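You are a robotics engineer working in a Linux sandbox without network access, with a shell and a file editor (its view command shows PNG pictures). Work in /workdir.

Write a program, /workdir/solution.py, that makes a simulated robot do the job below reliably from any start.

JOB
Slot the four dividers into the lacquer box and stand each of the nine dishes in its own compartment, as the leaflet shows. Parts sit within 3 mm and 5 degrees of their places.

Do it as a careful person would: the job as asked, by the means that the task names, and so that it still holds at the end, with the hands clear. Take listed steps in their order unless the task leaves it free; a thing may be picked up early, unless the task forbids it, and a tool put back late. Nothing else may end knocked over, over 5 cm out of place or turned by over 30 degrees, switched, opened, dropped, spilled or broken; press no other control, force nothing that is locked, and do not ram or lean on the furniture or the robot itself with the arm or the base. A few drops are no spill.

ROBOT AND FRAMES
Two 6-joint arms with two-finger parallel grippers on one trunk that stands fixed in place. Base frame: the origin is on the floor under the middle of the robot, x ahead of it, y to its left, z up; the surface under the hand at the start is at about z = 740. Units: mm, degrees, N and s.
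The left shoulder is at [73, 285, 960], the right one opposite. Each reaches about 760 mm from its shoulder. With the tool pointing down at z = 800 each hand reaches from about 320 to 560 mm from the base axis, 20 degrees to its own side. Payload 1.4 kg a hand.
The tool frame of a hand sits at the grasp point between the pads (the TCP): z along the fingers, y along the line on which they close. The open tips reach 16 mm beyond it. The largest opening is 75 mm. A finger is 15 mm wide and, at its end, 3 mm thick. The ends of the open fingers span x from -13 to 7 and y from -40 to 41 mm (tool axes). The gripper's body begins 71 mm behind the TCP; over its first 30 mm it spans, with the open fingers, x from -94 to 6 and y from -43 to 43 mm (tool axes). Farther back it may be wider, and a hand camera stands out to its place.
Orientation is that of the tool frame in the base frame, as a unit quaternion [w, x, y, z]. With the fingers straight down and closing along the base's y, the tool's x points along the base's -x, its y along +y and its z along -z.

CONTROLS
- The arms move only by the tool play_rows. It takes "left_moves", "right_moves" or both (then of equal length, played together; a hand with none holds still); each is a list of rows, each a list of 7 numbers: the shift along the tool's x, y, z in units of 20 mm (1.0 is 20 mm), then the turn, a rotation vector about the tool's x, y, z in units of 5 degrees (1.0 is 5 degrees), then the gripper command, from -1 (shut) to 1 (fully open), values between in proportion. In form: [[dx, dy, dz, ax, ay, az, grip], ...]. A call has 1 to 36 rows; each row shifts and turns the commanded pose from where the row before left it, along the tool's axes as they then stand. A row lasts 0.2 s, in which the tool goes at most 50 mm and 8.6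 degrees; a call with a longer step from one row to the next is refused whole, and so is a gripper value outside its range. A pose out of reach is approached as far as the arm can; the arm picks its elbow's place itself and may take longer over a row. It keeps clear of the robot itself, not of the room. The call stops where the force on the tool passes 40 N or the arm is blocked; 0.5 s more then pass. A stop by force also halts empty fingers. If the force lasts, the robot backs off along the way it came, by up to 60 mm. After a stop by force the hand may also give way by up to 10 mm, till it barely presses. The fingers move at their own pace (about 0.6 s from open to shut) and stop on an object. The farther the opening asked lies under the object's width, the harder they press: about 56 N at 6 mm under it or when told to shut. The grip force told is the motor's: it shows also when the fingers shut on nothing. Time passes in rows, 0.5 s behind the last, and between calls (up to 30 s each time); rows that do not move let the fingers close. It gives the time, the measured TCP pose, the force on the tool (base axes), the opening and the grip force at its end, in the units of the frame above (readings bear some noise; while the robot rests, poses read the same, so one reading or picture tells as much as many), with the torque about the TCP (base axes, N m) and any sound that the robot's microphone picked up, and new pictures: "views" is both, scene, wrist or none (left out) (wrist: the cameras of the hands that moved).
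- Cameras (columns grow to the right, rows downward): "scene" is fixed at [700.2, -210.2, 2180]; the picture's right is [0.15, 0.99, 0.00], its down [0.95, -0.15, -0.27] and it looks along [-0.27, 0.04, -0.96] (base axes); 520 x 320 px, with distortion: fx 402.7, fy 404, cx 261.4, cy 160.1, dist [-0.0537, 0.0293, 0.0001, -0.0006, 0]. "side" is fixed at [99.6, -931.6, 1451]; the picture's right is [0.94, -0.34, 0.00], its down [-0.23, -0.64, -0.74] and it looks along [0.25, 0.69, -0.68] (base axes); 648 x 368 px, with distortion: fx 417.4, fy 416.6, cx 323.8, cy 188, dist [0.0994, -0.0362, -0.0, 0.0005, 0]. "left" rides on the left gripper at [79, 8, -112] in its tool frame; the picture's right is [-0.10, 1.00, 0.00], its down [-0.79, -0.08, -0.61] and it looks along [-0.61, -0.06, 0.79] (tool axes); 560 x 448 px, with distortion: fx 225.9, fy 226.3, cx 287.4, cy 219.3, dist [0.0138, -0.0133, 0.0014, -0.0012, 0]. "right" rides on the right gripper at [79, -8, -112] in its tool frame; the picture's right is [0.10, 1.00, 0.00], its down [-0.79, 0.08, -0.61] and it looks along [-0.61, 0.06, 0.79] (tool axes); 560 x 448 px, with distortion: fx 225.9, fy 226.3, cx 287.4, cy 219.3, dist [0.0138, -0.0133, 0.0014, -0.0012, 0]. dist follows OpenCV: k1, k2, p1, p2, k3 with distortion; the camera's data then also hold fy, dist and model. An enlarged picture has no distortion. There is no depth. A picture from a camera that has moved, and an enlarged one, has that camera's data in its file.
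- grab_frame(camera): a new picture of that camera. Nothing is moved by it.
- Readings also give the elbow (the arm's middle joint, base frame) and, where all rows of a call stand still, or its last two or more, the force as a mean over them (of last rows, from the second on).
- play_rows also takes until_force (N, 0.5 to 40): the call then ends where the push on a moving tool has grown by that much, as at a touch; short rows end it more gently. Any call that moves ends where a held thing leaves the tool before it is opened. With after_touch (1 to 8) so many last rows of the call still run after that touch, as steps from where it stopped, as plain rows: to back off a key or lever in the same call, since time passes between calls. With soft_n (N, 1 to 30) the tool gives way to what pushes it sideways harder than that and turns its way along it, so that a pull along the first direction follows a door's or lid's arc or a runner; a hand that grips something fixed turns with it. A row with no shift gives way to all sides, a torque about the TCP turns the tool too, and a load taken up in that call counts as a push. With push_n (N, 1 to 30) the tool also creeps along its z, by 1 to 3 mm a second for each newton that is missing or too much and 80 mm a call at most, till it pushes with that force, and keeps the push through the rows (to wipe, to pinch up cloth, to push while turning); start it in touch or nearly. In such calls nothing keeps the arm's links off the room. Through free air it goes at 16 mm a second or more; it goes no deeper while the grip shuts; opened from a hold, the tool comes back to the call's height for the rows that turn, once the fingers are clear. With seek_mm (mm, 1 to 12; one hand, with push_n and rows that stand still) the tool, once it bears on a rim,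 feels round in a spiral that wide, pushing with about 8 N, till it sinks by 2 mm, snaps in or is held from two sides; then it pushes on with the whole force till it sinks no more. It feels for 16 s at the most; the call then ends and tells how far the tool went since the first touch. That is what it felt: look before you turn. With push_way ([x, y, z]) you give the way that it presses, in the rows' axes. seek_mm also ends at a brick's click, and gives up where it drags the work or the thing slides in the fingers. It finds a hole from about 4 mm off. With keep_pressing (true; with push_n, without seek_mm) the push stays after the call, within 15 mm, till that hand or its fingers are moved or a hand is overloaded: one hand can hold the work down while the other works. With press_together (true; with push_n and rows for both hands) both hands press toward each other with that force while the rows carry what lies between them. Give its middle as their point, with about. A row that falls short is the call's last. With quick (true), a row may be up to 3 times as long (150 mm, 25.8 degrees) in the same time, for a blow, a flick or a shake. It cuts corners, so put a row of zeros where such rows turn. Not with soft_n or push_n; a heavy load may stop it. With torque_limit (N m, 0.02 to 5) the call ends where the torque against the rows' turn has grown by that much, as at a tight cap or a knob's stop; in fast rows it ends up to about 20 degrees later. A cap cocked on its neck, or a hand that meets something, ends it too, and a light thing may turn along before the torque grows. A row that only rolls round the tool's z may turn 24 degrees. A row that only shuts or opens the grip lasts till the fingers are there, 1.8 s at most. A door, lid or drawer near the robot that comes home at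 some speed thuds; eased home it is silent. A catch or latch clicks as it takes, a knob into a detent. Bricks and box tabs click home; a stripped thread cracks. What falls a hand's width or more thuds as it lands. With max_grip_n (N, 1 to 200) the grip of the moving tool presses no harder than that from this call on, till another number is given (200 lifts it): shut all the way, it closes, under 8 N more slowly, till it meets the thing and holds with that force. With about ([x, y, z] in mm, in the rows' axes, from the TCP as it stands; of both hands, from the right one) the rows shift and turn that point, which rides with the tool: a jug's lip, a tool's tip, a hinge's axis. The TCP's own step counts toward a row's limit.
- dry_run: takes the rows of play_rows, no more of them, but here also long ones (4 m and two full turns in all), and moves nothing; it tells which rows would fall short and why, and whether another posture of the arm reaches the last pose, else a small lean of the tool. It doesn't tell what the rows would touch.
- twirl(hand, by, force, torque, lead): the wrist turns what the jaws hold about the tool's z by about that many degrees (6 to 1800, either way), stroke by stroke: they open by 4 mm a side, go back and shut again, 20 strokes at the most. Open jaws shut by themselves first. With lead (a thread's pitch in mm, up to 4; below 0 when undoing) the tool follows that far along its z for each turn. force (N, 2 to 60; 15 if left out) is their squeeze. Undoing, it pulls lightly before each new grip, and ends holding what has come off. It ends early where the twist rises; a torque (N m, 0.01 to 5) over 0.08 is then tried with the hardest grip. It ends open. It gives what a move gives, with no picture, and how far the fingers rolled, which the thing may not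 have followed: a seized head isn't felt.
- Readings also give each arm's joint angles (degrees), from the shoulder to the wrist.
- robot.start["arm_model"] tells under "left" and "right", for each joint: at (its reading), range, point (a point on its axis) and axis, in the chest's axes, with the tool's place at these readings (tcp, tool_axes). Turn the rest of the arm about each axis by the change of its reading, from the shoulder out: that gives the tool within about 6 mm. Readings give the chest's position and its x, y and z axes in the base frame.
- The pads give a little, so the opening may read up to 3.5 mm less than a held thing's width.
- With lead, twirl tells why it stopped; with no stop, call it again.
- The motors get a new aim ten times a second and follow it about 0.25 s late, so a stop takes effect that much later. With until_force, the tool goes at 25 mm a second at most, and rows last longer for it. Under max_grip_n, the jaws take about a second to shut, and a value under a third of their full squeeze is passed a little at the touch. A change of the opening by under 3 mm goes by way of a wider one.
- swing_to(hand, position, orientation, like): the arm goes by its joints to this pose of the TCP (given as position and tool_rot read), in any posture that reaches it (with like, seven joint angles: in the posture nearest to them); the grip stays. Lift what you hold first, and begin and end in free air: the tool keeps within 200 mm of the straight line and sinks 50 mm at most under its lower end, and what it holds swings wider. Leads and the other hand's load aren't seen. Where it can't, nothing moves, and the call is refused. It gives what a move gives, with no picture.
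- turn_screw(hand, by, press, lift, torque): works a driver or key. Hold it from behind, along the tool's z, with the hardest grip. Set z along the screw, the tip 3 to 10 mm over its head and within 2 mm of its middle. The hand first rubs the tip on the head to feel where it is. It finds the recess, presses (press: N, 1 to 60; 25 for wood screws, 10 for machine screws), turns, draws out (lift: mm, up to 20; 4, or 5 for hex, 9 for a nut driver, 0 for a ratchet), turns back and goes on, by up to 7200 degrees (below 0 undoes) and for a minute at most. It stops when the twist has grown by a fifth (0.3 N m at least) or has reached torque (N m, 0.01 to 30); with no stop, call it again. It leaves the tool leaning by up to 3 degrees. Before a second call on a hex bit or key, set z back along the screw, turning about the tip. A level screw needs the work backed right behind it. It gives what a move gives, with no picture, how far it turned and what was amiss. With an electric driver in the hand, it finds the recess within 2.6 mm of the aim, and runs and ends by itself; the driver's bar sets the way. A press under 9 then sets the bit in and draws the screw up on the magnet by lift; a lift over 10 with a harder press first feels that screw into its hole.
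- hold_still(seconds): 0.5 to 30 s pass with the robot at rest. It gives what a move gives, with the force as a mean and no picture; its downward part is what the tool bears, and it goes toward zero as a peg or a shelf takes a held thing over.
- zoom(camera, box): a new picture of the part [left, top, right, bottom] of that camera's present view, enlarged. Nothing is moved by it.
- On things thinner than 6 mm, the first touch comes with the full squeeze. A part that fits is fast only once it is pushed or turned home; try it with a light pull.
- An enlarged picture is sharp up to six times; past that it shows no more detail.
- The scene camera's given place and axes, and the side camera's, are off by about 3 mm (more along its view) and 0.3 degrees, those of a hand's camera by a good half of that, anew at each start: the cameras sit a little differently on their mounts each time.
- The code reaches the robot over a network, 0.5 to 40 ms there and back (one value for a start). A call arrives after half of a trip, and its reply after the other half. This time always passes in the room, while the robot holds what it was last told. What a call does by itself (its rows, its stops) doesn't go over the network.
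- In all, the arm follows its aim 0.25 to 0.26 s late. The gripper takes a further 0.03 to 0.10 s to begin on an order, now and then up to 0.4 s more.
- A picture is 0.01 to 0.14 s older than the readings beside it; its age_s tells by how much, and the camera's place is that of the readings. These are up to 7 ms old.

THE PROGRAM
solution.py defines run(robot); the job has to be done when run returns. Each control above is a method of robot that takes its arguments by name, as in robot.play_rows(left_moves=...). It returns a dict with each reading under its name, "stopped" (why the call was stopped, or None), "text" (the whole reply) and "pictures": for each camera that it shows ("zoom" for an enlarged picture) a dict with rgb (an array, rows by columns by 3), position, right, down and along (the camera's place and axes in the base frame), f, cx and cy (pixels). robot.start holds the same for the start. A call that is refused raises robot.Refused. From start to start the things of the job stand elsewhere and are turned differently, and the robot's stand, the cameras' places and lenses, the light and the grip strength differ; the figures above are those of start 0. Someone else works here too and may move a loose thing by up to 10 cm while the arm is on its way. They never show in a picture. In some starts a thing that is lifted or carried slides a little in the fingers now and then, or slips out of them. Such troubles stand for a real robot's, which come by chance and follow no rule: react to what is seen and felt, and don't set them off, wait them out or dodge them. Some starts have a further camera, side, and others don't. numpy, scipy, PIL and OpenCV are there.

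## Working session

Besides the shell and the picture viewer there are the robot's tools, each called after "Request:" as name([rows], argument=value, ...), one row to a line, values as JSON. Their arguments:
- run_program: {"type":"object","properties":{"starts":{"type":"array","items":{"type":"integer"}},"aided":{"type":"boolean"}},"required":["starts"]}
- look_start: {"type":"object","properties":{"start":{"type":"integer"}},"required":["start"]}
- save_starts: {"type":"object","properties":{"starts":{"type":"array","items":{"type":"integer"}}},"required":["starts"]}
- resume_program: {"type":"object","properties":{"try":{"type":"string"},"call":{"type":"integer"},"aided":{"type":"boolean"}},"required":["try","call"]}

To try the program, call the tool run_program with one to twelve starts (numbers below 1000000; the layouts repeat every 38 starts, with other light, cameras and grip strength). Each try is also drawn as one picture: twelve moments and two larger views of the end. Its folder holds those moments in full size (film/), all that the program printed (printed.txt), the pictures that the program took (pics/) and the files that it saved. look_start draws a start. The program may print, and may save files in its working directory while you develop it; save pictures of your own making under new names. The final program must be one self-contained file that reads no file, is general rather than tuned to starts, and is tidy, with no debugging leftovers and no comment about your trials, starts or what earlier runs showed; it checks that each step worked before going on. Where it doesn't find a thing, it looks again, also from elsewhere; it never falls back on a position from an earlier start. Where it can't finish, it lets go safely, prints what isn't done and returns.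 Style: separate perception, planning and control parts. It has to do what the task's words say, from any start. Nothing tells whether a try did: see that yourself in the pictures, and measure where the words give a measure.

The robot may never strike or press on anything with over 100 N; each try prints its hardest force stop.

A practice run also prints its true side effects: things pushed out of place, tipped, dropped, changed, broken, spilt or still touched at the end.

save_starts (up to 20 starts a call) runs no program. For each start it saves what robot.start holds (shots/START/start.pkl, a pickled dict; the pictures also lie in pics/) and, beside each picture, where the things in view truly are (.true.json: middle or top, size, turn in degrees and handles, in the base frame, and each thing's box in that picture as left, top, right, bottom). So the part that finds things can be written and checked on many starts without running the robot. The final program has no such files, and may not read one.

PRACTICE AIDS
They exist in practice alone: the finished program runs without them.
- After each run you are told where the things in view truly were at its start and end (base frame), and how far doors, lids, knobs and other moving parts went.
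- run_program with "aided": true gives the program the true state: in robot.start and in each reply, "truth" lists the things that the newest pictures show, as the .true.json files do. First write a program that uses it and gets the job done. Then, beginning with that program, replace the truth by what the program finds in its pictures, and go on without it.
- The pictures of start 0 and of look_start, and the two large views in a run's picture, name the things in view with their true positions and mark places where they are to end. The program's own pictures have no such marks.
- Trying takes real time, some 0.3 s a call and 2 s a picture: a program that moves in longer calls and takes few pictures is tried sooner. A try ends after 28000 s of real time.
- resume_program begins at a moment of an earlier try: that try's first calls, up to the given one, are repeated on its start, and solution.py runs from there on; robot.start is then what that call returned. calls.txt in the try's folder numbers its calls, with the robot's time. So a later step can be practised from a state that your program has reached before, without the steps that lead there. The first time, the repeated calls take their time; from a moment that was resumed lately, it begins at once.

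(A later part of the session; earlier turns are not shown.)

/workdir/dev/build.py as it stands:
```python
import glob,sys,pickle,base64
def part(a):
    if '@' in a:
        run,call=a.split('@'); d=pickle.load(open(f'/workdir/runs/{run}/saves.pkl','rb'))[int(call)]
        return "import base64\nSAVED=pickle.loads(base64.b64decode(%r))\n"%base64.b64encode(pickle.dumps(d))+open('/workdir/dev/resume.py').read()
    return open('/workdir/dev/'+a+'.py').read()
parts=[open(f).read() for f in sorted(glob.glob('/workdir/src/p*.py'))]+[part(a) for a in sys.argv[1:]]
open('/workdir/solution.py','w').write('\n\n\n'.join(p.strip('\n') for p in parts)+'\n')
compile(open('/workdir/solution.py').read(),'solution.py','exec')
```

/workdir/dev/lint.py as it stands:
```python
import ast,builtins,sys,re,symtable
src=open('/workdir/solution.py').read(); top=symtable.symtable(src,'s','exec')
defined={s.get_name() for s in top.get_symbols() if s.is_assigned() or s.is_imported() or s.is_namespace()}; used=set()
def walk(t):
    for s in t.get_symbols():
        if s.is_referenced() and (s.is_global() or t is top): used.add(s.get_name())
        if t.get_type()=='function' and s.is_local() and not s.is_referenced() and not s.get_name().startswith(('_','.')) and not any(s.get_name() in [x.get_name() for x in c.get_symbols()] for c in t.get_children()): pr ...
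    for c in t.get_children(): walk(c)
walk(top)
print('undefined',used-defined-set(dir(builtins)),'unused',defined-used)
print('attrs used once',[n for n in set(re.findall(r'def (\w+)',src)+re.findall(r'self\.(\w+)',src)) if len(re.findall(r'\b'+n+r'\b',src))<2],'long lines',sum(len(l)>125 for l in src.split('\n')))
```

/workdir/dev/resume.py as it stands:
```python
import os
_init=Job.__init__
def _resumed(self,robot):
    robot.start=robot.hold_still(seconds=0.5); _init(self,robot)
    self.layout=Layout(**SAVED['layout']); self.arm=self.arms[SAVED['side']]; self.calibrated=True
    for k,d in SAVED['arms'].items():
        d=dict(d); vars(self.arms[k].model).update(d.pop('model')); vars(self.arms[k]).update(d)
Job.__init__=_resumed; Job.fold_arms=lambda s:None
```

```bash
cd /workdir; cat src/p5_arm.py
```

```text
# ======================================================================================================
# Control: one arm
# ======================================================================================================

class Trouble(Exception):
    """A step did not work out."""


def enlarged(robot, camera, corner, size):
    return View(robot.zoom(camera=camera, box=[int(edge) for edge in (*corner, *(corner + size))])["pictures"]["zoom"])


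class ArmModel:
    """Where the tool truly is at given joint readings: joint offsets, and small shifts of root and tool."""

    DOUBT = np.array([2.0] * 6 + [10.0] * 3 + [1.5] * 3 + [0.3] * 3)
    NOISE = np.array([1.0] * 3 + [0.25] * 3)

    def __init__(self, side):
        self.side = side
        self.setbacks = []      # postures in which the present step went wrong; the next try takes others
        self.forget()

    def forget(self):
        self.errors, self.sightings = np.zeros(len(self.DOUBT)), []
        self.base = np.eye(4)       # where the robot stands by this arm's readings, in the fixed camera's terms

    def tool(self, joints, errors=None):
        errors = self.errors if errors is None else errors
        return pose(errors[6:9]) @ forward(self.side, joints + errors[:6]) @ nudge(errors[9:])

    def joints(self, tool):
        return inverse(self.side, pose(-self.errors[6:9]) @ tool @ inv(nudge(self.errors[9:]))) - self.errors[:6]

    @property
    def least_elbow(self):
        """The more the hand's pitch differs from its reading, the sooner a straighter elbow gains no more reach."""
        return min(25 + 3 * abs(self.errors[1:4].sum()), 44)

    def reaches(self, tool):
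        joints = self.joints(tool)
        return np.all((joints > JOINT_MIN) & (joints < JOINT_MAX + 1)) and joints[2] > self.least_elbow - 4

    def stretched(self, tool, farther):
        """The pose, moved along the pads: outward by up to so much, or a little inward if the arm is too short."""
        along = unit(np.cross(tool[:3, 1], Z))
        outward = along * np.sign(along @ (tool[:3, 3] - ARM_ROOT[self.side]))
        tools = pose(np.outer(np.arange(farther, -5, -0.5), outward)) @ tool
        return tools[np.argmax(self.joints(tools)[:, 2] > self.least_elbow)]

    def learn(self, joints, tool):
        def misfit(errors):
            return np.concatenate([twist(self.tool(at, errors), seen) / self.NOISE for at, seen in self.sightings]
                                  + [errors / self.DOUBT])

        self.sightings.append((joints, tool))
        self.errors = least_squares(misfit, self.errors, loss="soft_l1", f_scale=2.0, max_nfev=8).x
        self.base = pose(np.mean([(seen - forward(self.side, at))[:3, 3] for at, seen in self.sightings], 0) * [1, 1, 0])


class Arm:
    """Moves one arm by its joints, leaning on each by its friction, and takes its hand's pictures."""

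    FRICTION = np.array([0.39, 0.57, 0.48, 0.44, 0.53, 0.44])    # how far a moving joint trails its command,
    REACH_FRICTION = np.array([0, 0.85, 0, 0, 0, 0]) / 1000      # and how much farther for each mm of reach
    SCATTER = np.array([0.05, 0.13, 0.28, 0.12, 0.09, 0.09])     # how far it may still land from its aim
    STIFFNESS = np.array([1400.0] * 3 + [175.0] * 3)             # N mm for each degree
    JOINT_SETS = np.array(list(itertools.product((False, True), repeat=6))[1:])

    def __init__(self, robot, side):
        self.robot, self.side, self.model = robot, side, ArmModel(side)
        self.opening, self.mount = FULL_OPENING, None
        self.weight, self.droop = 0.0, np.zeros(6)
        self._read(robot.start)
        self.command = forward(side, self.joints)

    def _read(self, reply):
        """Keep a reply's readings. The joints are sharpened with the pose that is read beside them."""
        sign = -1 if self.side == "left" else 1
        told = np.delete(reply[f"{self.side}_joint angles"], 2)
        joints = (told - [0, 0, 0, 0, 90, 0]) * [sign, 1, 1, 1, -sign, -sign]
        rotation = Rotation.from_quat(np.roll(reply[f"{self.side}_tool_rot"], -1)).as_matrix()
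        weights = 0.04 / np.array([0.2] * 3 + [0.08] * 3)
        jacobian = joint_jacobian(lambda at: forward(self.side, at), joints) * weights[:, None]
        misfit = twist(forward(self.side, joints), pose(reply[f"{self.side}_position"], rotation)) * weights
        self.joints = joints + np.linalg.solve(jacobian.T @ jacobian + np.eye(6), jacobian.T @ misfit)
        self.width, self.force = reply[f"{self.side}_gripper_width"], np.array(reply[f"{self.side}_wrist_force"])

    @property
    def tool(self):
        return self.model.tool(self.joints)

    def take_stock(self):
        """Swing up a little in free air. This fixes the commanded pose, from which all rows count."""
        joints = np.clip(self.joints - [0, 2, 0, -2, 0, 0], JOINT_MIN + [1, 1, 12, 1, 1, 1], JOINT_MAX - 2)
        goal = forward(self.side, joints)
        self._read(self.robot.swing_to(hand=self.side, position=goal[:3, 3].tolist(),
                                       orientation=np.roll(Rotation.from_matrix(goal[:3, :3]).as_quat(), 1).tolist()))
        self.command = goal

    def _rows_to(self, joints):
        goal = forward(self.side, np.clip(joints, JOINT_MIN + [1, 1, 4, 0.3, 1, 0.3], JOINT_MAX - 0.3))
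        step = inv(self.command) @ goal
        count = int(max(np.linalg.norm(step[:3, 3]) / 48, np.linalg.norm(turn_of(step)) / 8.2)) + 1
        spin, grip = turn_of(step) / count, float(np.clip(2 * self.opening / FULL_OPENING - 1, -1, 1))
        self.command = goal
        return [(turn(-spin * k) @ step[:3, 3] / count / 20).tolist() + (spin / 5).tolist() + [grip]
                for k in range(count)]

    def _play(self, rows, **options):
        for first in range(0, len(rows), 36):
            reply = self.robot.play_rows(**{f"{self.side}_moves": rows[first:first + 36]}, **options)
            self._read(reply)
            short = [text for name, text in reply.items() if name.startswith(f"{self.side} hand out of reach")]
            if reply["stopped"] or short:
                self.command = forward(self.side, self.joints)
                raise Trouble(f"the {self.side} arm was stopped: {reply['stopped'] or short[0]}")

    def _order(self, joints, leaning=0.0):
        """The command under which the joints come to this posture, leaning this way on their friction."""
        place = partial(forward, self.side)
        reach = np.hypot(*(place(joints)[:3, 3] - ARM_ROOT[self.side])[:2])
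        bearing = self.weight * np.degrees(joint_jacobian(place, joints)[2]) / self.STIFFNESS
        return joints + self.droop + bearing + leaning * (self.FRICTION + reach * self.REACH_FRICTION)

    def follow(self, path):
        """Pass through postures, one a row, then wait and take the lean off the joints so that they stay."""
        rows, aim, leaning = [], self.joints, np.zeros(6)
        for joints in path:
            leaning, aim = np.clip(leaning + (joints - aim) / 0.03, -1, 1), joints
            rows += self._rows_to(self._order(aim, leaning))
        self._play(rows + [row for share in (1, 1, 0) for row in self._rows_to(self._order(aim, share * leaning))])

    def sweep(self, path):
        """Follow a path through free air. What each joint then falls short of its aim tells of its droop."""
        moving = np.abs(path[-1] - self.joints) > 1
        self.follow(path)
        self.droop += 0.15 * np.clip(path[-1] - self.joints, -0.7, 0.7) * moving

    def miss(self, goal, focus):
        """How far a frame that rides on the tool is from where the goal would put it, in that frame's axes."""
        return twist(np.eye(4), inv(goal @ focus) @ self.tool @ focus)

    def posture(self, goal, focus, slack, joint_sets=JOINT_SETS):
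        """Joints that bring the focus to the goal. Rough joints stay still where smoother ones can make up for them."""
        if not self.model.reaches(goal):
            raise Trouble(f"the {self.side} arm cannot reach there")
        ideal, undo = self.model.joints(goal), inv(goal @ focus)
        jacobian = joint_jacobian(lambda at: undo @ self.model.tool(at) @ focus, ideal) / np.array(slack)[:, None]
        choices = []
        for moving in joint_sets:
            off = np.where(moving, 0, self.joints - ideal)
            off[moving] = np.linalg.lstsq(jacobian[:, moving], -jacobian @ off, rcond=None)[0]
            left = np.abs(jacobian @ off)
            choices.append(((left.max() > 0.7, left @ left + ((jacobian * self.SCATTER * moving) ** 2).sum()), off))
        return ideal + min(choices, key=lambda choice: choice[0])[1]

    def step(self, goal, focus=np.eye(4), slack=(1, 1, 1, 0.5, 0.5, 0.5), pace=0.5):
        self.follow(glide(self.model, self.joints, self.posture(goal, focus, slack), pace=pace))

    def feel_along(self, goals, focus, slack):
        """Pass through nearby poses in touch with something. The elbow, the roughest joint, takes no part."""
        self.follow([self.posture(goal, focus, slack, [np.arange(6) != 2]) for goal in goals])

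    def settle(self, goal, focus, slack, tries=5):
        """Step toward the goal until the readings put the focus within its slack."""
        for _ in range(tries):
            if np.all(np.abs(self.miss(goal, focus)) <= slack):
                break
            self.step(goal, focus, slack)

    def align(self, sight, focus, slack, looks=3):
        """Settle on the goal that sight() gives from a new picture, until a picture shows the focus there."""
        for _ in range(looks):
            goal = sight()
            if np.all(np.abs(self.miss(goal, focus)) <= slack):
                break
            self.settle(goal, focus, 0.75 * np.array(slack), tries=4)
        return goal

    def grip(self, opening, **limit):
        self.opening = opening
        self._play([row for _ in range(3) for row in self._rows_to(self._order(self.joints))], **limit)

    def look(self):
        """A picture from the hand's camera, placed by the arm's model, with the gripper blanked out."""
        view = View(self.robot.grab_frame(camera=self.side)["pictures"][self.side])
        if self.mount is None:
            fit = fit_shape(view, partial(finger_outline, opening=self.opening), self.tool, (2, 2, 2, 0.2, 0.2, 0.2), view.pose)
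            if not fit.holds(0.7):
                raise Trouble(f"the {self.side} hand's camera does not show the fingers")
            self.mount = inv(fit.pose) @ view.pose
        view.pose = self.tool @ self.mount
        view.hidden = view.covered([apply(self.model.base, PLATE_HULL), *gripper_solids(self.tool, self.width + 1)], 2)
        return view

    def look_closer(self, view, points):
        """The part of a view from the present posture that shows these points, enlarged."""
        pixels = view.project(points)
        size = view.size * np.clip(((np.ptp(pixels, axis=0) + 12) / view.size).max(), 1 / 6, 1)
        close = enlarged(self.robot, self.side, np.clip((pixels.max(0) + pixels.min(0) - size) / 2, 0, view.size - size), size)
        close.pose = view.pose @ inv(view.given) @ close.given
        close.hidden = close.covered(gripper_solids(self.tool, self.width + 1), 6)
        return close
```

```bash
cd /workdir; sed -n 1,300p src/p6_job.py
```

```text
# ======================================================================================================
# Control: the job
# ======================================================================================================

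BAR_GRIP, DISH_GRIP = 45.0, 30.0
LOW_CORNER = pose(-X * BAR_HALF)
ENTRY_GAPS = (2.0, 3.6, 1.0)    # how far from the wall a divider's end is let down, try by try
WALL_PULL = -4.0                # a divider's end is drawn this far past the wall, so that it stays against it
WELL_PLACED = 2.0               # a dish that is farther than this from its place is set again
MOST_IDLE_STEPS = 40            # so many steps in a row may pass with no further part in its place


def first_found(what, sightings):
    for found in sightings:
        if found is not None:
            return found
    raise Trouble(f"the {what} is nowhere to be seen")


class Job:
    def __init__(self, robot):
        self.robot, self.layout = robot, Layout()
        self.arms = {side: Arm(robot, side) for side in ("right", "left")}
        self.models = {side: arm.model for side, arm in self.arms.items()}
        self.arm = self.arms["right"]       # the one at work; the other is parked
        self.load, self.calibrated = None, False
        self.bar_rest = None                # where a divider can be stood on the tray again
        self.unchecked = None               # the slot that a divider was brought to, until it has been looked at
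        self.unsure = set()                 # dishes that may have fallen over
        self.fetched = []                   # the dishes that a hand has gone for, once for each time
        self.reached_for = set()            # dishes that the fingers have gone down to
        self.allowances = {}                # how far off to aim a dish that has missed its place before
        self.perch = None                   # the posture in free air from which the hand has gone down to work

    # ---- Getting about

    def travel(self, joints):
        arm, load = self.arm, self.load
        balls = hand_balls(arm.side, max(arm.width, arm.opening))
        path = route(arm.model, arm.joints, joints, np.concatenate([balls, load.balls()]) if load else balls,
                     self.layout.solids(arm.model), load and load.pose) if np.isfinite(joints).all() else None
        if path is None:
            raise Trouble(f"the {arm.side} arm has no clear way")
        self.perch = None
        arm.sweep(path)
        self.perch = joints

    def travel_to(self, tool):
        self.travel(self.arm.model.joints(tool))

    def park(self):
        joints = PARKED[self.arm.side].copy()
        if self.load:
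            joints[3] = min(joints[3] - np.degrees(np.arcsin(self.load.grasp.tool[0, 2])), JOINT_MAX[3] - 2)
        if np.abs(self.arm.joints - joints).max() > 5:
            self.travel(joints)

    def use(self, side):
        if self.arm.side != side:
            self.park()
            self.arm, self.perch = self.arms[side], None
            self.arm.take_stock()
        return self.arm

    def fold_arms(self):
        for side, arm in self.arms.items():
            arm.take_stock()
            folded = np.concatenate([arm.joints[:1], PARKED[side][1:]])
            arm.follow(np.concatenate([glide(arm.model, arm.joints, folded), glide(arm.model, folded, PARKED[side])]))
        self.arm.take_stock()

    def back_off(self):
        """After a setback, bring the hand into free air and see whether it still holds its part."""
        arm, perch, self.perch = self.arm, self.perch, None
        arm.model.setbacks.append(arm.joints)
        if perch is not None:
            arm.follow(glide(arm.model, arm.joints, perch, pace=0.4))
        try:
            arm.take_stock()
        except self.robot.Refused:
            self.park()
            arm.take_stock()
        if self.load:
            self.load.stopover, self.load.setbacks = None, self.load.setbacks + 1
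            if not self.holds(self.load.name):
                self.carry(None)

    def carry(self, load):
        self.load, self.arm.weight = load, DISH_WEIGHT if load and load.name in CELLS else 0.0

    def holds(self, name, squarely=False):
        least, most = (45 if squarely else 35, 54) if name in CELLS else (1.2, 7.5)
        return least < self.arm.width < most

    def take(self, load, force):
        opening = self.arm.opening
        self.arm.grip(0, max_grip_n=force)
        if not self.holds(load.name, squarely=True):
            self.arm.grip(opening)
            raise Trouble(f"the fingers missed the {title(load.name)}")
        self.carry(load)

    def release(self):
        self.arm.grip(DISH_OPENING - 2 if self.load.name in CELLS else BAR_RELEASE)
        self.carry(None)

    def put_aside(self, anywhere=False):
        """Stand the held part outside the box if it can be. It is pressed down a little, which sets it level in the fingers."""
        arm, load, layout = self.arm, self.load, self.layout
        if load.name in CELLS:
            cells = filter(partial(layout.has_room, load.name), (layout.box @ cell for cell in CELLS.values()))
            places = [*layout.rests(load.name, arm.tool, cells=False), *cells]
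        else:
            places = [self.bar_rest] + [raised(layout.box @ slot, BAR_TOP) for _, slot in SLOTS if anywhere]
        place, way = self.choose_rest(places)
        goal = place @ inv(load.pose)
        self.travel_to(pose(way) @ goal)
        arm.settle(raised(goal, 6), load.pose, (3, 1.5, 3, 1, 1, 1))
        arm.step(raised(goal, -4), load.pose, pace=0.25)
        self.release()
        self.unchecked = None
        arm.step(pose(way) @ goal)

    def choose_rest(self, places):
        rest = plan_rest(self.arm.model, self.layout, self.load, places)
        if rest is None:
            raise Trouble(f"there is no place within reach for the {title(self.load.name)}")
        return rest

    # ---- Looking

    def table_view(self):
        whole = View(self.robot.grab_frame(camera="scene")["pictures"]["scene"])
        size = whole.size * 0.35
        corners = [(whole.size - size) * (column, row) for row in (0, 0.5, 1) for column in (0, 0.5, 1)]
        return stitched(whole, [enlarged(self.robot, "scene", corner, size) for corner in corners], 3)

    def views(self):
        """Views of the table: the fixed camera's, then those of the hands from one place after another."""
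        self.park()
        yield self.table_view()
        for side in [self.arm.side] if self.load else self.arms:
            for tool in lookouts(self.models[side], self.layout):
                yield self.look_from(side, tool)

    def look_from(self, side, tool):
        arm = self.use(side)
        if not self.load:
            arm.opening = FULL_OPENING
        self.travel_to(tool)
        return arm.look()

    def survey(self):
        """Look over the table afresh. Only what is in the box is carried over, and only if it is still there."""
        before, views = self.layout, self.views()
        view = next(views)
        before.leaflet = find_leaflet(view)
        box = first_found("box", (find_box(other, before.filled) for other in itertools.chain([view], views)))
        racked, dishes = find_racked_bars(view), find_dishes(view, box)
        racked += [(kind, box @ inv(before.box) @ bar) for kind, bar in before.racked if before.in_box(bar[:3, 3])]
        if self.load:
            dishes.pop(self.load.name, None)
        self.unsure |= {name for name, dish in before.dishes.items()
                        if name not in dishes or distance(dish, dishes[name]) > 12 or tilt_of(dish) > FALLEN}
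        placed = {name for name in before.placed & set(dishes) if distance(dishes[name], box @ CELLS[name]) < 3}
        self.unsure -= placed
        standing = [dish for name, dish in dishes.items() if name not in self.unsure]
        spots = find_free_spots(view, [box, *standing, *(bar for _, bar in racked), *before.spots]) + standing
        self.layout = Layout(box, before.leaflet, racked, before.filled, dishes, placed, spots, find_table(view))

    def sight_box(self, view, guess, doubt, share=0.6):
        """The box as the hand's camera places it."""
        solids = [apply(guess @ inv(self.layout.box) @ frame, DISH_HULL) for frame in self.layout.dishes.values()]
        hidden = view.hidden | view.covered(solids + ([self.load.corners(self.arm.tool)] if self.load else []))
        fit = fit_box(view, self.layout.filled, guess, doubt, self.arm.tool, hidden, share)
        if not fit.holds(share, 40):
            raise Trouble("the hand's camera does not show the box where it was")
        return fit.pose

    def calibrate(self):
        """Learn the arms' errors from views of the box. They count only if the box has stayed in its place."""
        box = self.layout.box
        for side in self.arms:
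            arm, misses = self.use(side), 0
            arm.model.forget()
            for tool in calibration_views(arm.model, self.layout):
                self.travel_to(tool)
                try:
                    seen = self.sight_box(arm.look(), box, 4 if arm.model.sightings else 9, 0.68)
                    arm.model.learn(arm.joints, box @ inv(seen) @ arm.tool)
                except Trouble:
                    misses += 1
                    if misses > 2:
                        raise
        self.survey()
        if np.any(np.abs(twist(box, self.layout.box)) > (2, 2, 2, 1, 1, 0.6)):
            raise Trouble("the box has moved")
        self.calibrated = True

    # ---- Dividers

    def sight_bar(self, kind, guess, doubt):
        """A standing divider as the hand's camera places it. One in the box has no room to be far off."""
        view, ground = self.arm.look(), "box" if self.layout.in_box(guess[:3, 3]) else "tray"
        fit = fit_shape(view, partial(bar_outline, kind=kind, ground=ground), guess,
                        np.minimum(doubt, 2) if ground == "box" else doubt, pose(self.arm.tool[:3, 3], guess[:3, :3]))
        if not (fit.holds(0.5) and (ground == "box" or bar_ends_there(view, fit.pose, kind, ground))):
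            raise Trouble(f"the hand's camera does not show the {title(kind)} where it was")
        return fit.pose

    def sight_held_bar(self, view):
        """Note how the divider over the box sits in the fingers, where it may have slid or sagged."""
        arm, load = self.arm, self.load
        bar, pads = arm.tool @ between_pads(load.pose, BAR_TOP), apply(arm.tool, 10 * Z)
        close = arm.look_closer(view, [pads, *apply(bar, [(-BAR_HALF - 10, 0, height) for height in (-5, BAR_TOP)])])
        pivot, outline = pose(pads, bar[:3, :3]), partial(bar_outline, kind=load.name, ground="box")
        steepness = unit(apply(inv(bar @ LOW_CORNER), view.pose[:3, 3]))[2]     # end on, a slide does not show
        fits = [fit_shape(close, outline, pivot @ nudge((0, 0, 0, 0, sag, 0)) @ inv(pivot) @ bar,
                          (slide * steepness, 0.7, slide / 3, 0.2, 2.5, 0.2), pivot)
                for slide, sag in ((0.7, 0), (3, 0), (3, 7), (3, -6))]
        fits = [fit for fit in fits if fit.holds(0.6, 12) and bar_ends_there(close, fit.pose, load.name, "box")]
        if not fits:
            raise Trouble(f"the hand's camera does not show the {title(load.name)} in the fingers")
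        best = max(fit.share for fit in fits)
        load.pose = inv(arm.tool) @ next(fit.pose for fit in fits if fit.share > best - max(0.04, 3 / fit.count))
        if tilt_of(load.grasp.tool @ load.pose) > 3:
            load.grasp = replace(load.grasp, tool=inv(load.pose))

    def search_bar(self, kind):
        bars = (bar for view in self.views() for other, bar in find_racked_bars(view) if other == kind)
        self.layout.racked.append((kind, first_found(title(kind), bars)))

    def fetch_bar(self, kind, slot):
        layout = self.layout
        choice = [index for index, (other, _) in enumerate(layout.racked) if other == kind]
        choice = [index for index in choice if layout.in_box(layout.racked[index][1][:3, 3])] or choice
        moves = {index: plan_bar(self.models, layout, index, slot) for index in choice}
        index = min(filter(moves.get, moves), key=lambda index: moves[index].cost, default=None)
        if index is None:
            raise Trouble(f"no {title(kind)} is within reach")
        self.take_bar(index, moves[index])

    def take_bar(self, index, move):
        """Go down on a standing divider and lift it. While one is in its slot, the box tells where it is."""
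        arm, layout, hold = self.use(move.side), self.layout, move.grasp.tool
        kind, bar = layout.racked[index][0], layout.racked[index][1] @ move.pick.spin
        focus, slack = pose(rotation=hold[:3, :3].T), (2.5, 1.5, 2, 1, 0.7, 0.6)
        seat = inv(layout.box) @ bar
        seated = any(distance(seat, slot) < 1 for _, slot in SLOTS)

        def sight(doubt=(2, 2, 0.05, 0.01, 0.01, 0.4)):
            nonlocal bar
            bar = self.sight_box(arm.look(), bar @ inv(seat), doubt[0]) @ seat if seated else self.sight_bar(kind, bar, doubt)
            return bar @ hold

        for tool in [] if seated else side_views(arm.model, layout, bar)[:1]:
            arm.opening = FULL_OPENING
            self.travel_to(tool)
            sight((7, 7, 3, 0.1, 0.3, 1))
        arm.opening = BAR_OPENING
        self.travel_to(pose(move.pick.way) @ bar @ hold)
        goal = sight((3, 3, 0.05, 0.01, 0.01, 0.6))
        arm.settle(pose(0.4 * move.pick.way) @ goal, focus, (3, 3, 3, 1, 1, 1))
        arm.settle(goal, focus, slack)
        goal = arm.align(sight, focus, slack)
        self.take(Load(kind, between_pads(inv(arm.tool) @ bar, BAR_TOP), move.grasp), BAR_GRIP)
        del layout.racked[index]
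        if self.bar_rest is None or not layout.in_box(bar[:3, 3]) and distance(bar, self.bar_rest) > 15:
            self.bar_rest = layout.beside(bar)
        arm.step(raised(arm.tool, 14), self.load.pose, (1, 1, 2, 1, 0.5, 0.5), pace=0.25)
        if seated:
            sight()
            self.load.pose = self.load.pose @ pose(X * (inv(arm.tool @ self.load.pose) @ bar)[0, 3])
        arm.step(pose(move.pick.way) @ goal)

    def insert_bar(self, slot, way, gap):
        """Dip the end under the camera into its slot, draw it to the wall, then let the far end feel its way in."""
        arm, load, box = self.arm, self.load, self.layout.box

        def at(depth, gap, aside=0.0, slope=BAR_SLOPE, swing=0.0):
            return box @ slot @ entry_pose(depth, gap, aside, slope, swing) @ inv(load.pose)

        def sight(depth, gap):
            nonlocal box
            box = self.sight_box(arm.look(), box, 1.5)
            return at(depth, gap)

        self.travel_to(pose(way) @ box @ slot @ showing_pose(load.grasp))
        view = arm.look()
        self.sight_held_bar(view)
        box, corner = self.sight_box(view, box, 4), load.pose @ LOW_CORNER
        arm.settle(at(-7, gap), corner, (1.5, 1.5, 2, 0.6, 0.5, 0.5))
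        arm.align(partial(sight, -4, gap), corner, (0.9, 0.9, 2.2, 1.3, 0.8, 0.35))
        arm.step(at(5, gap - 0.5), corner, (0.5, 0.5, 1.5, 2, 1.2, 0.3), pace=0.15)
        slack = (0.5, 0.5, 1, 1.5, 1, 0.15)
        arm.feel_along([at(5 + 0.4 * row, max(WALL_PULL, -1.5 * row), aside)
                        for row, aside in enumerate((0, 0, 0, 1.5, 2.5, 0, -1.5, -2.5, 0, 0))], corner, slack)
        short, aside, high = arm.miss(sight(8, 0), corner)[:3]
        entered = abs(short) < 3 and abs(aside) < 2 and high < 4
        if entered:
```

```bash
cd /workdir; sed -n 300,600p src/p6_job.py
```

```text
        if entered:
            arm.feel_along([at(10 + row, WALL_PULL, swing=swing)
                            for row, swing in enumerate((0, 0, 0, 0, 0, 0.4, 0.8, 0, -0.4, -0.8, 0))], corner, slack)
            arm.feel_along([at(21, -1, slope=slope) for slope in np.linspace(BAR_SLOPE, -0.3, 7)], corner, slack)
            sight(0, 0)
            ends = apply(inv(box @ slot) @ arm.tool @ load.pose, [-X * BAR_HALF, X * BAR_HALF])
            entered = ends[:, 2].max() < 14
        if not entered:
            arm.step(at(-8, 1.5), corner, slack, pace=0.25)
        return entered

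    def inspect_bar(self, kind):
        """Look from the side whether a divider has gone right down. If not, note where it stands."""
        layout, slot, outline = self.layout, self.unchecked, partial(bar_outline, kind=kind, ground="box")
        for tool in side_views(self.arm.model, layout, layout.box @ slot)[:3]:
            view = self.look_from(self.arm.side, tool)
            box = self.sight_box(view, layout.box, 4)
            home = fit_shape(view, outline, box @ slot, (0.5, 0.3, 0.4, 0.5, 0.1, 0.1))
            high = best_fit(view, outline, [box @ slot @ stand for stand in HIGH_STANDS], (3, 2, 3, 2, 1.5, 1))
            if home.holds(max(0.45, high.share - 0.3)):
                layout.filled.append((kind, slot))
                break
            if high.holds(0.55):
                layout.racked.append((kind, layout.box @ inv(box) @ high.pose))
                break
        else:
            raise Trouble(f"the {title(kind)} is not to be seen in its slot")
        self.unchecked = None

    def deliver_bar(self, kind, slot):
        layout = self.layout
        rest = plan_rest(self.arm.model, layout, self.load, [layout.box @ slot])
        if rest:
            place, way = rest
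            self.unchecked = inv(layout.box) @ place
            if any(self.insert_bar(self.unchecked, way, gap) for gap in ENTRY_GAPS[self.load.setbacks % 4:]):
                self.release()
                self.arm.step(pose(way) @ self.arm.tool)
                return
        self.arm.model.setbacks.append(self.arm.joints)
        self.put_aside()
        raise Trouble(f"the {title(kind)} does not go into its slot")

    # ---- Dishes

    def sight_dish(self, view, name, guess, doubt):
        """A dish in line with the fingers, as the hand's camera places it. The doubt's y runs from pad to pad."""
        layout, tool = self.layout, self.arm.tool
        centre, fallen = apply(guess, DISH_MIDDLE), tilt_of(guess) > FALLEN
        in_the_way = [apply(self.arm.model.base, PLATE_HULL)]
        in_the_way += [apply(frame, DISH_HULL) for other, frame in layout.dishes.items()
                       if other != name and distance(frame, view.pose) < distance(guess, view.pose)]
        if fallen and layout.in_box(centre):
            toward = level_pose((*centre[:2], TABLE_Z), bearing(view.pose[:3, 3] - centre))
            in_the_way.append(apply(toward, cuboid((32, -50, 0), (36, 50, BOX_TOP))))
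        sunk = layout.in_box(centre) and guess[2, 3] < TABLE_Z + BOX_TOP - 5 and not fallen
        fit = fit_dish(view, guess, doubt, level_pose(centre, bearing(tool[:3, 1]) - 90), view.covered(in_the_way, 1), sunk)
        if not fit.holds(0.5):
            raise Trouble(f"the hand's camera does not show the {title(name)} where it was")
        return fit.pose

    def examine(self, name, view):
        """Look closely at each place where this view may show the dish, and give its pose if it is there."""
        layout, standing = self.layout, find_dishes(view, self.layout.box)
        others = [apply(dish, DISH_MIDDLE) for other, dish in layout.dishes.items() if other not in self.unsure | {name}]
        printed = view.covered([] if layout.leaflet is None else [apply(layout.leaflet, LEAFLET_HULL)], 0)
        patches = [point for point in find_glaze(view, name) if view.shows(view.project(point), printed)]
        points = []
        for point in [apply(dishes[name], DISH_MIDDLE) for dishes in (standing, layout.dishes) if name in dishes] + patches:
            if layout.on_table(point, 20) and all(np.linalg.norm(point - other) > 35 for other in others + points):
                points.append(point)
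        for point in points[:4]:
            floor = TABLE_Z + BOX_FLOOR if layout.in_box(point) else TRAY_Z - 2
            for side, tool in close_views(self.models, layout, point)[:2]:
                dish = fit_stray_dish(self.look_from(side, tool), name, point, floor)
                if dish is not None and all(np.linalg.norm(apply(dish, DISH_MIDDLE) - other) > 25 for other in others):
                    return dish
        return None

    def search_dish(self, name):
        self.unsure.discard(name)
        self.layout.dishes[name] = first_found(title(name), (self.examine(name, view) for view in self.views()))

    def dish_step(self):
        """A dish that may have fallen is looked for first. One that is astray in the box or far off goes before the rest."""
        layout = self.layout
        if self.unsure:
            return partial(self.search_dish, min(self.unsure))

        def rank(name):
            return self.fetched.count(name) // 8, not layout.in_box(layout.dishes[name][:3, 3]), not layout.is_far(name)

        for name in sorted((name for name in CELLS if name in layout.dishes and name not in layout.placed), key=rank):
            move = plan_dish(self.models, layout, name)
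            if move is None or move.cost > 13:
                move = plan_dish(self.models, layout, name, layout.rests(name, layout.dishes[name])[:45])
            if move is None and tilt_of(layout.dishes[name]) > 45:
                move = plan_turning(self.models, layout, name)
            if layout.is_far(name) and (move is None or name in self.reached_for):
                move = plan_rake(self.models, layout, name) or move
            if move:
                return partial(self.fetch_dish if move.stroke is None else self.rake_dish, name, move)
        self.unsure = set(CELLS) - layout.placed
        raise Trouble("no dish is to be seen within reach")

    def rake_dish(self, name, move):
        """Draw a dish nearer with the last divider. Putting that back is then the next step."""
        layout, dish = self.layout, self.layout.dishes[name]
        kind, self.unchecked = layout.filled.pop()
        layout.racked.append((kind, layout.box @ self.unchecked))
        self.fetched.append(name)
        self.take_bar(-1, move)
        arm, tools, tip = self.arm, move.stroke @ inv(self.load.pose), self.load.pose @ inv(LOW_CORNER)
        self.travel_to(raised(tools[0], 60))
        self.unsure.add(name)
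        aside = move.stroke[0, :3, 1]
        tools = pose(aside * (aside @ (self.sight_dish(arm.look(), name, dish, (6, 6, 4, 1, 1, 1)) - dish)[:3, 3])) @ tools
        arm.step(tools[0], tip, (4, 3, 3, 2, 1, 1), pace=0.3)
        if arm.miss(tools[0], tip)[2] > 10:
            raise Trouble(f"the {title(kind)} does not come down beside the {title(name)}")
        postures = arm.model.joints(tools)
        arm.follow(np.concatenate([np.linspace(start, end, 6)[1:] for start, end in zip(postures, postures[1:])]))
        layout.dishes[name] = move.stopover
        self.reached_for.discard(name)
        arm.step(tools[-2], pace=0.25)
        arm.step(raised(tools[-2], 60))

    def fetch_dish(self, name, move):
        arm, layout = self.use(move.side), self.layout
        dish, hold, way = layout.dishes[name], move.pick.spin @ move.grasp.tool, pose(move.pick.way)
        focus, fallen = pose(8 * Z, move.grasp.tool[:3, :3].T), tilt_of(dish) > FALLEN
        slack = (1.2, 2, 1.5, 1.2, 1.2, 3) if move.grasp.short else (2.5, 2, 2.5, 1.2, 2, 3)

        def sight(doubt=2, askew=0.6):
            nonlocal dish
            dish = self.sight_dish(arm.look(), name, dish, (doubt, doubt, 0.7 * doubt, askew, askew, askew))
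            return arm.model.stretched(upright(dish) @ hold, min(move.grasp.short, 6))

        self.fetched.append(name)
        arm.opening = DISH_OPENING
        self.travel_to(way @ upright(dish) @ hold)
        self.unsure.add(name)
        goal = sight(2.5, 2) if fallen else sight(6)
        if np.isinf(strain(arm.model, upright(dish) @ hold)):
            layout.dishes[name] = raised(dish, (layout.dishes[name] - dish)[2, 3])
            self.unsure.discard(name)
            return
        wary = layout.is_far(name) and name not in self.reached_for
        self.reached_for.add(name)
        arm.settle(pose(0.6 * move.pick.way) @ goal, focus, (5, 2, 7, 2, 3, 3))
        arm.settle(goal, focus, slack)
        if not (fallen or screened(arm.model, goal, goal[:3, 3])):
            goal = arm.align(sight, focus, slack)
        if wary and np.linalg.norm(arm.miss(goal, focus)[:3]) > 4.5:
            raise Trouble(f"the fingers do not get far enough round the {title(name)}")
        self.take(Load(name, between_pads(inv(arm.tool) @ dish, DISH_RIM), move.grasp, move.stopover), DISH_GRIP)
        del layout.dishes[name]
        arm.step(way @ goal)
        if not self.holds(name):
            raise Trouble(f"the {title(name)} has not come up with the fingers")

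    def deliver_dish(self, name):
        """Put the dish where it was meant to go, or else on the nearest free place that the hand can reach."""
        layout, load = self.layout, self.load
        wanted = layout.box @ CELLS[name] if load.stopover is None else load.stopover
        self.stand_dish(*self.choose_rest(filter(partial(layout.has_room, name), (wanted, *layout.rests(name, wanted)))))
        self.unsure.discard(name)
        off = inv(layout.box @ CELLS[name]) @ layout.dishes[name]
        if np.hypot(*off[:2, 3]) < WELL_PLACED:
            layout.placed.add(name)

    def stand_dish(self, place, way):
        """Lower the dish, steering by the box if it goes in there, let go, and note where it has come to stand."""
        arm, load, box = self.arm, self.load, self.layout.box
        target, in_box = inv(box) @ place, self.layout.in_box(place[:3, 3])
        allowance = self.allowances.get(load.name, np.zeros(3))

        def at(height):
            rotation = (box @ target @ load.grasp.tool)[:3, :3]
            askew = np.degrees(np.cross(rotation @ load.pose[:3, 2], box[:3, 2]))
            rotation = turn(askew * min(1, 4 / (np.linalg.norm(askew) + 1e-9))) @ rotation
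            tilt = np.radians(min(tilt_of(rotation @ load.pose[:3, :3]), 90))
            base = apply(load.pose, Z * DISH_TOP / 2 * (1 - np.cos(tilt)))
            dip = ((base - apply(load.pose, np.concatenate([DISH_BASE, DISH_WALL]))) @ rotation[2]).max()
            return pose(apply(box @ target, allowance + Z * (height + dip)) - rotation @ base, rotation)

        def sight(height, doubt=1.5, slip=(0.2, 0.01, 1, 0.01, 0.3, 0.01), view=None):
            nonlocal box
            view = view or arm.look()
            load.pose = inv(arm.tool) @ self.sight_dish(view, load.name, arm.tool @ held, slip)
            box = self.sight_box(view, box, doubt) if in_box else box
            return at(height)

        self.travel_to(pose(way) @ place @ load.grasp.tool)
        view, planned = arm.look(), load.grasp
        load.pose = held = find_held_dish(view, arm.tool, load.pose)
        load.grasp = plan_righting(arm.model, self.layout, load, place)
        if load.grasp is not planned:
            raise Trouble(f"the {title(load.name)} has turned in the fingers")
        goal = sight(0, 4, (0.5, 0.2, 3, 0.2, 3, 0.01), view)
        arm.settle(pose(0.7 * way) @ goal, load.pose, (3, 3, 3, 1.5, 1.5, 3))
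        held = load.pose
        arm.settle(at(7), load.pose, (2, 2, 3, 1.5, 1.5, 4))
        if in_box:
            arm.align(partial(sight, 2), load.pose, (1.2, 1.2, 2, 2, 2, 6), looks=4)
        else:
            arm.step(at(-4), load.pose, (1, 1, 1, 2.5, 2.5, 5), pace=0.25)
        dish = upright(arm.tool @ load.pose)
        self.release()
        self.layout.dishes[load.name] = place
        arm.step(pose(way) @ arm.tool)
        view = arm.look()
        if in_box:
            box = self.sight_box(view, box, 2)
            dish = self.sight_dish(view, load.name, box @ target, (2.5, 2.5, 0.1, 0.3, 0.3, 0.01))
            self.allowances[load.name] = np.clip(allowance - 0.3 * (inv(box @ target) @ dish)[:3, 3], -1.5, 1.5)
        else:
            dish = self.sight_dish(view, load.name, dish, (3, 3, 3, 2, 2, 0.01))
        self.layout.dishes[load.name] = self.layout.box @ inv(box) @ dish

    # ---- The order of the work

    def next_step(self):
        """What the leaflet asks for next, or None when all is in."""
        layout = self.layout
        if not self.calibrated:
            return self.calibrate
        if len(layout.filled) < len(SLOTS):
            kind, slot = SLOTS[len(layout.filled)]
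            if self.load:
                return partial(self.deliver_bar, kind, slot)
            loose = [other for other, _ in layout.racked].count(kind)
            if self.unchecked is not None and loose < self.undone().count(title(kind)):
                return partial(self.inspect_bar, kind)
            return partial(self.fetch_bar, kind, slot) if loose else partial(self.search_bar, kind)
        if self.load:
            return partial(self.deliver_dish, self.load.name) if self.load.setbacks % 4 < 3 else self.put_aside
        return self.dish_step() if self.undone() else None

    def undone(self):
        return ([title(kind) for kind, _ in SLOTS[len(self.layout.filled):]]
                + [title(name) for name in CELLS if name not in self.layout.placed])

    def work(self):
        """Go through the steps until a fresh look over the table finds nothing left, or nothing gets on any more."""
        fewest, idle, upset, looked = np.inf, 0, False, False
        while idle < MOST_IDLE_STEPS and (self.undone() or not looked):
            idle += 1
            if len(self.undone()) < fewest:
                idle, fewest = 0, len(self.undone())
                for model in self.models.values():
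                    model.setbacks.clear()
            try:
                if upset:
                    self.back_off()
                step = None if upset or self.layout.box is None else self.next_step()
                (step or self.survey)()
                upset, looked = False, step is None
            except (Trouble, self.robot.Refused) as trouble:
                print(f"Setback: {trouble}")
                upset = True

    def finish(self):
        """Put down whatever is still in the hand and draw the arm back."""
        if self.undone():
            self.back_off()
        if self.load:
            self.put_aside(anywhere=True)
        self.park()

    def persist(self, step, tries=3):
        for _ in range(tries):
            try:
                step()
                return True
            except (Trouble, self.robot.Refused) as trouble:
                print(f"Setback: {trouble}")
        return False


def run(robot):
    job = Job(robot)
    if job.persist(job.fold_arms):
        job.work()
        job.persist(job.finish)
    print("Not in place: " + ", ".join(job.undone()) if job.undone() else "All dividers and dishes are in their places.")
```

```bash
cd /workdir; cp -r src dev/src_bak_0050; python3 dev/build.py trace; python3 dev/lint.py | tail -2; wc -l solution.py
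```

```text
undefined set() unused set()
attrs used once ['__getattr__'] long lines 25
2130 solution.py
```

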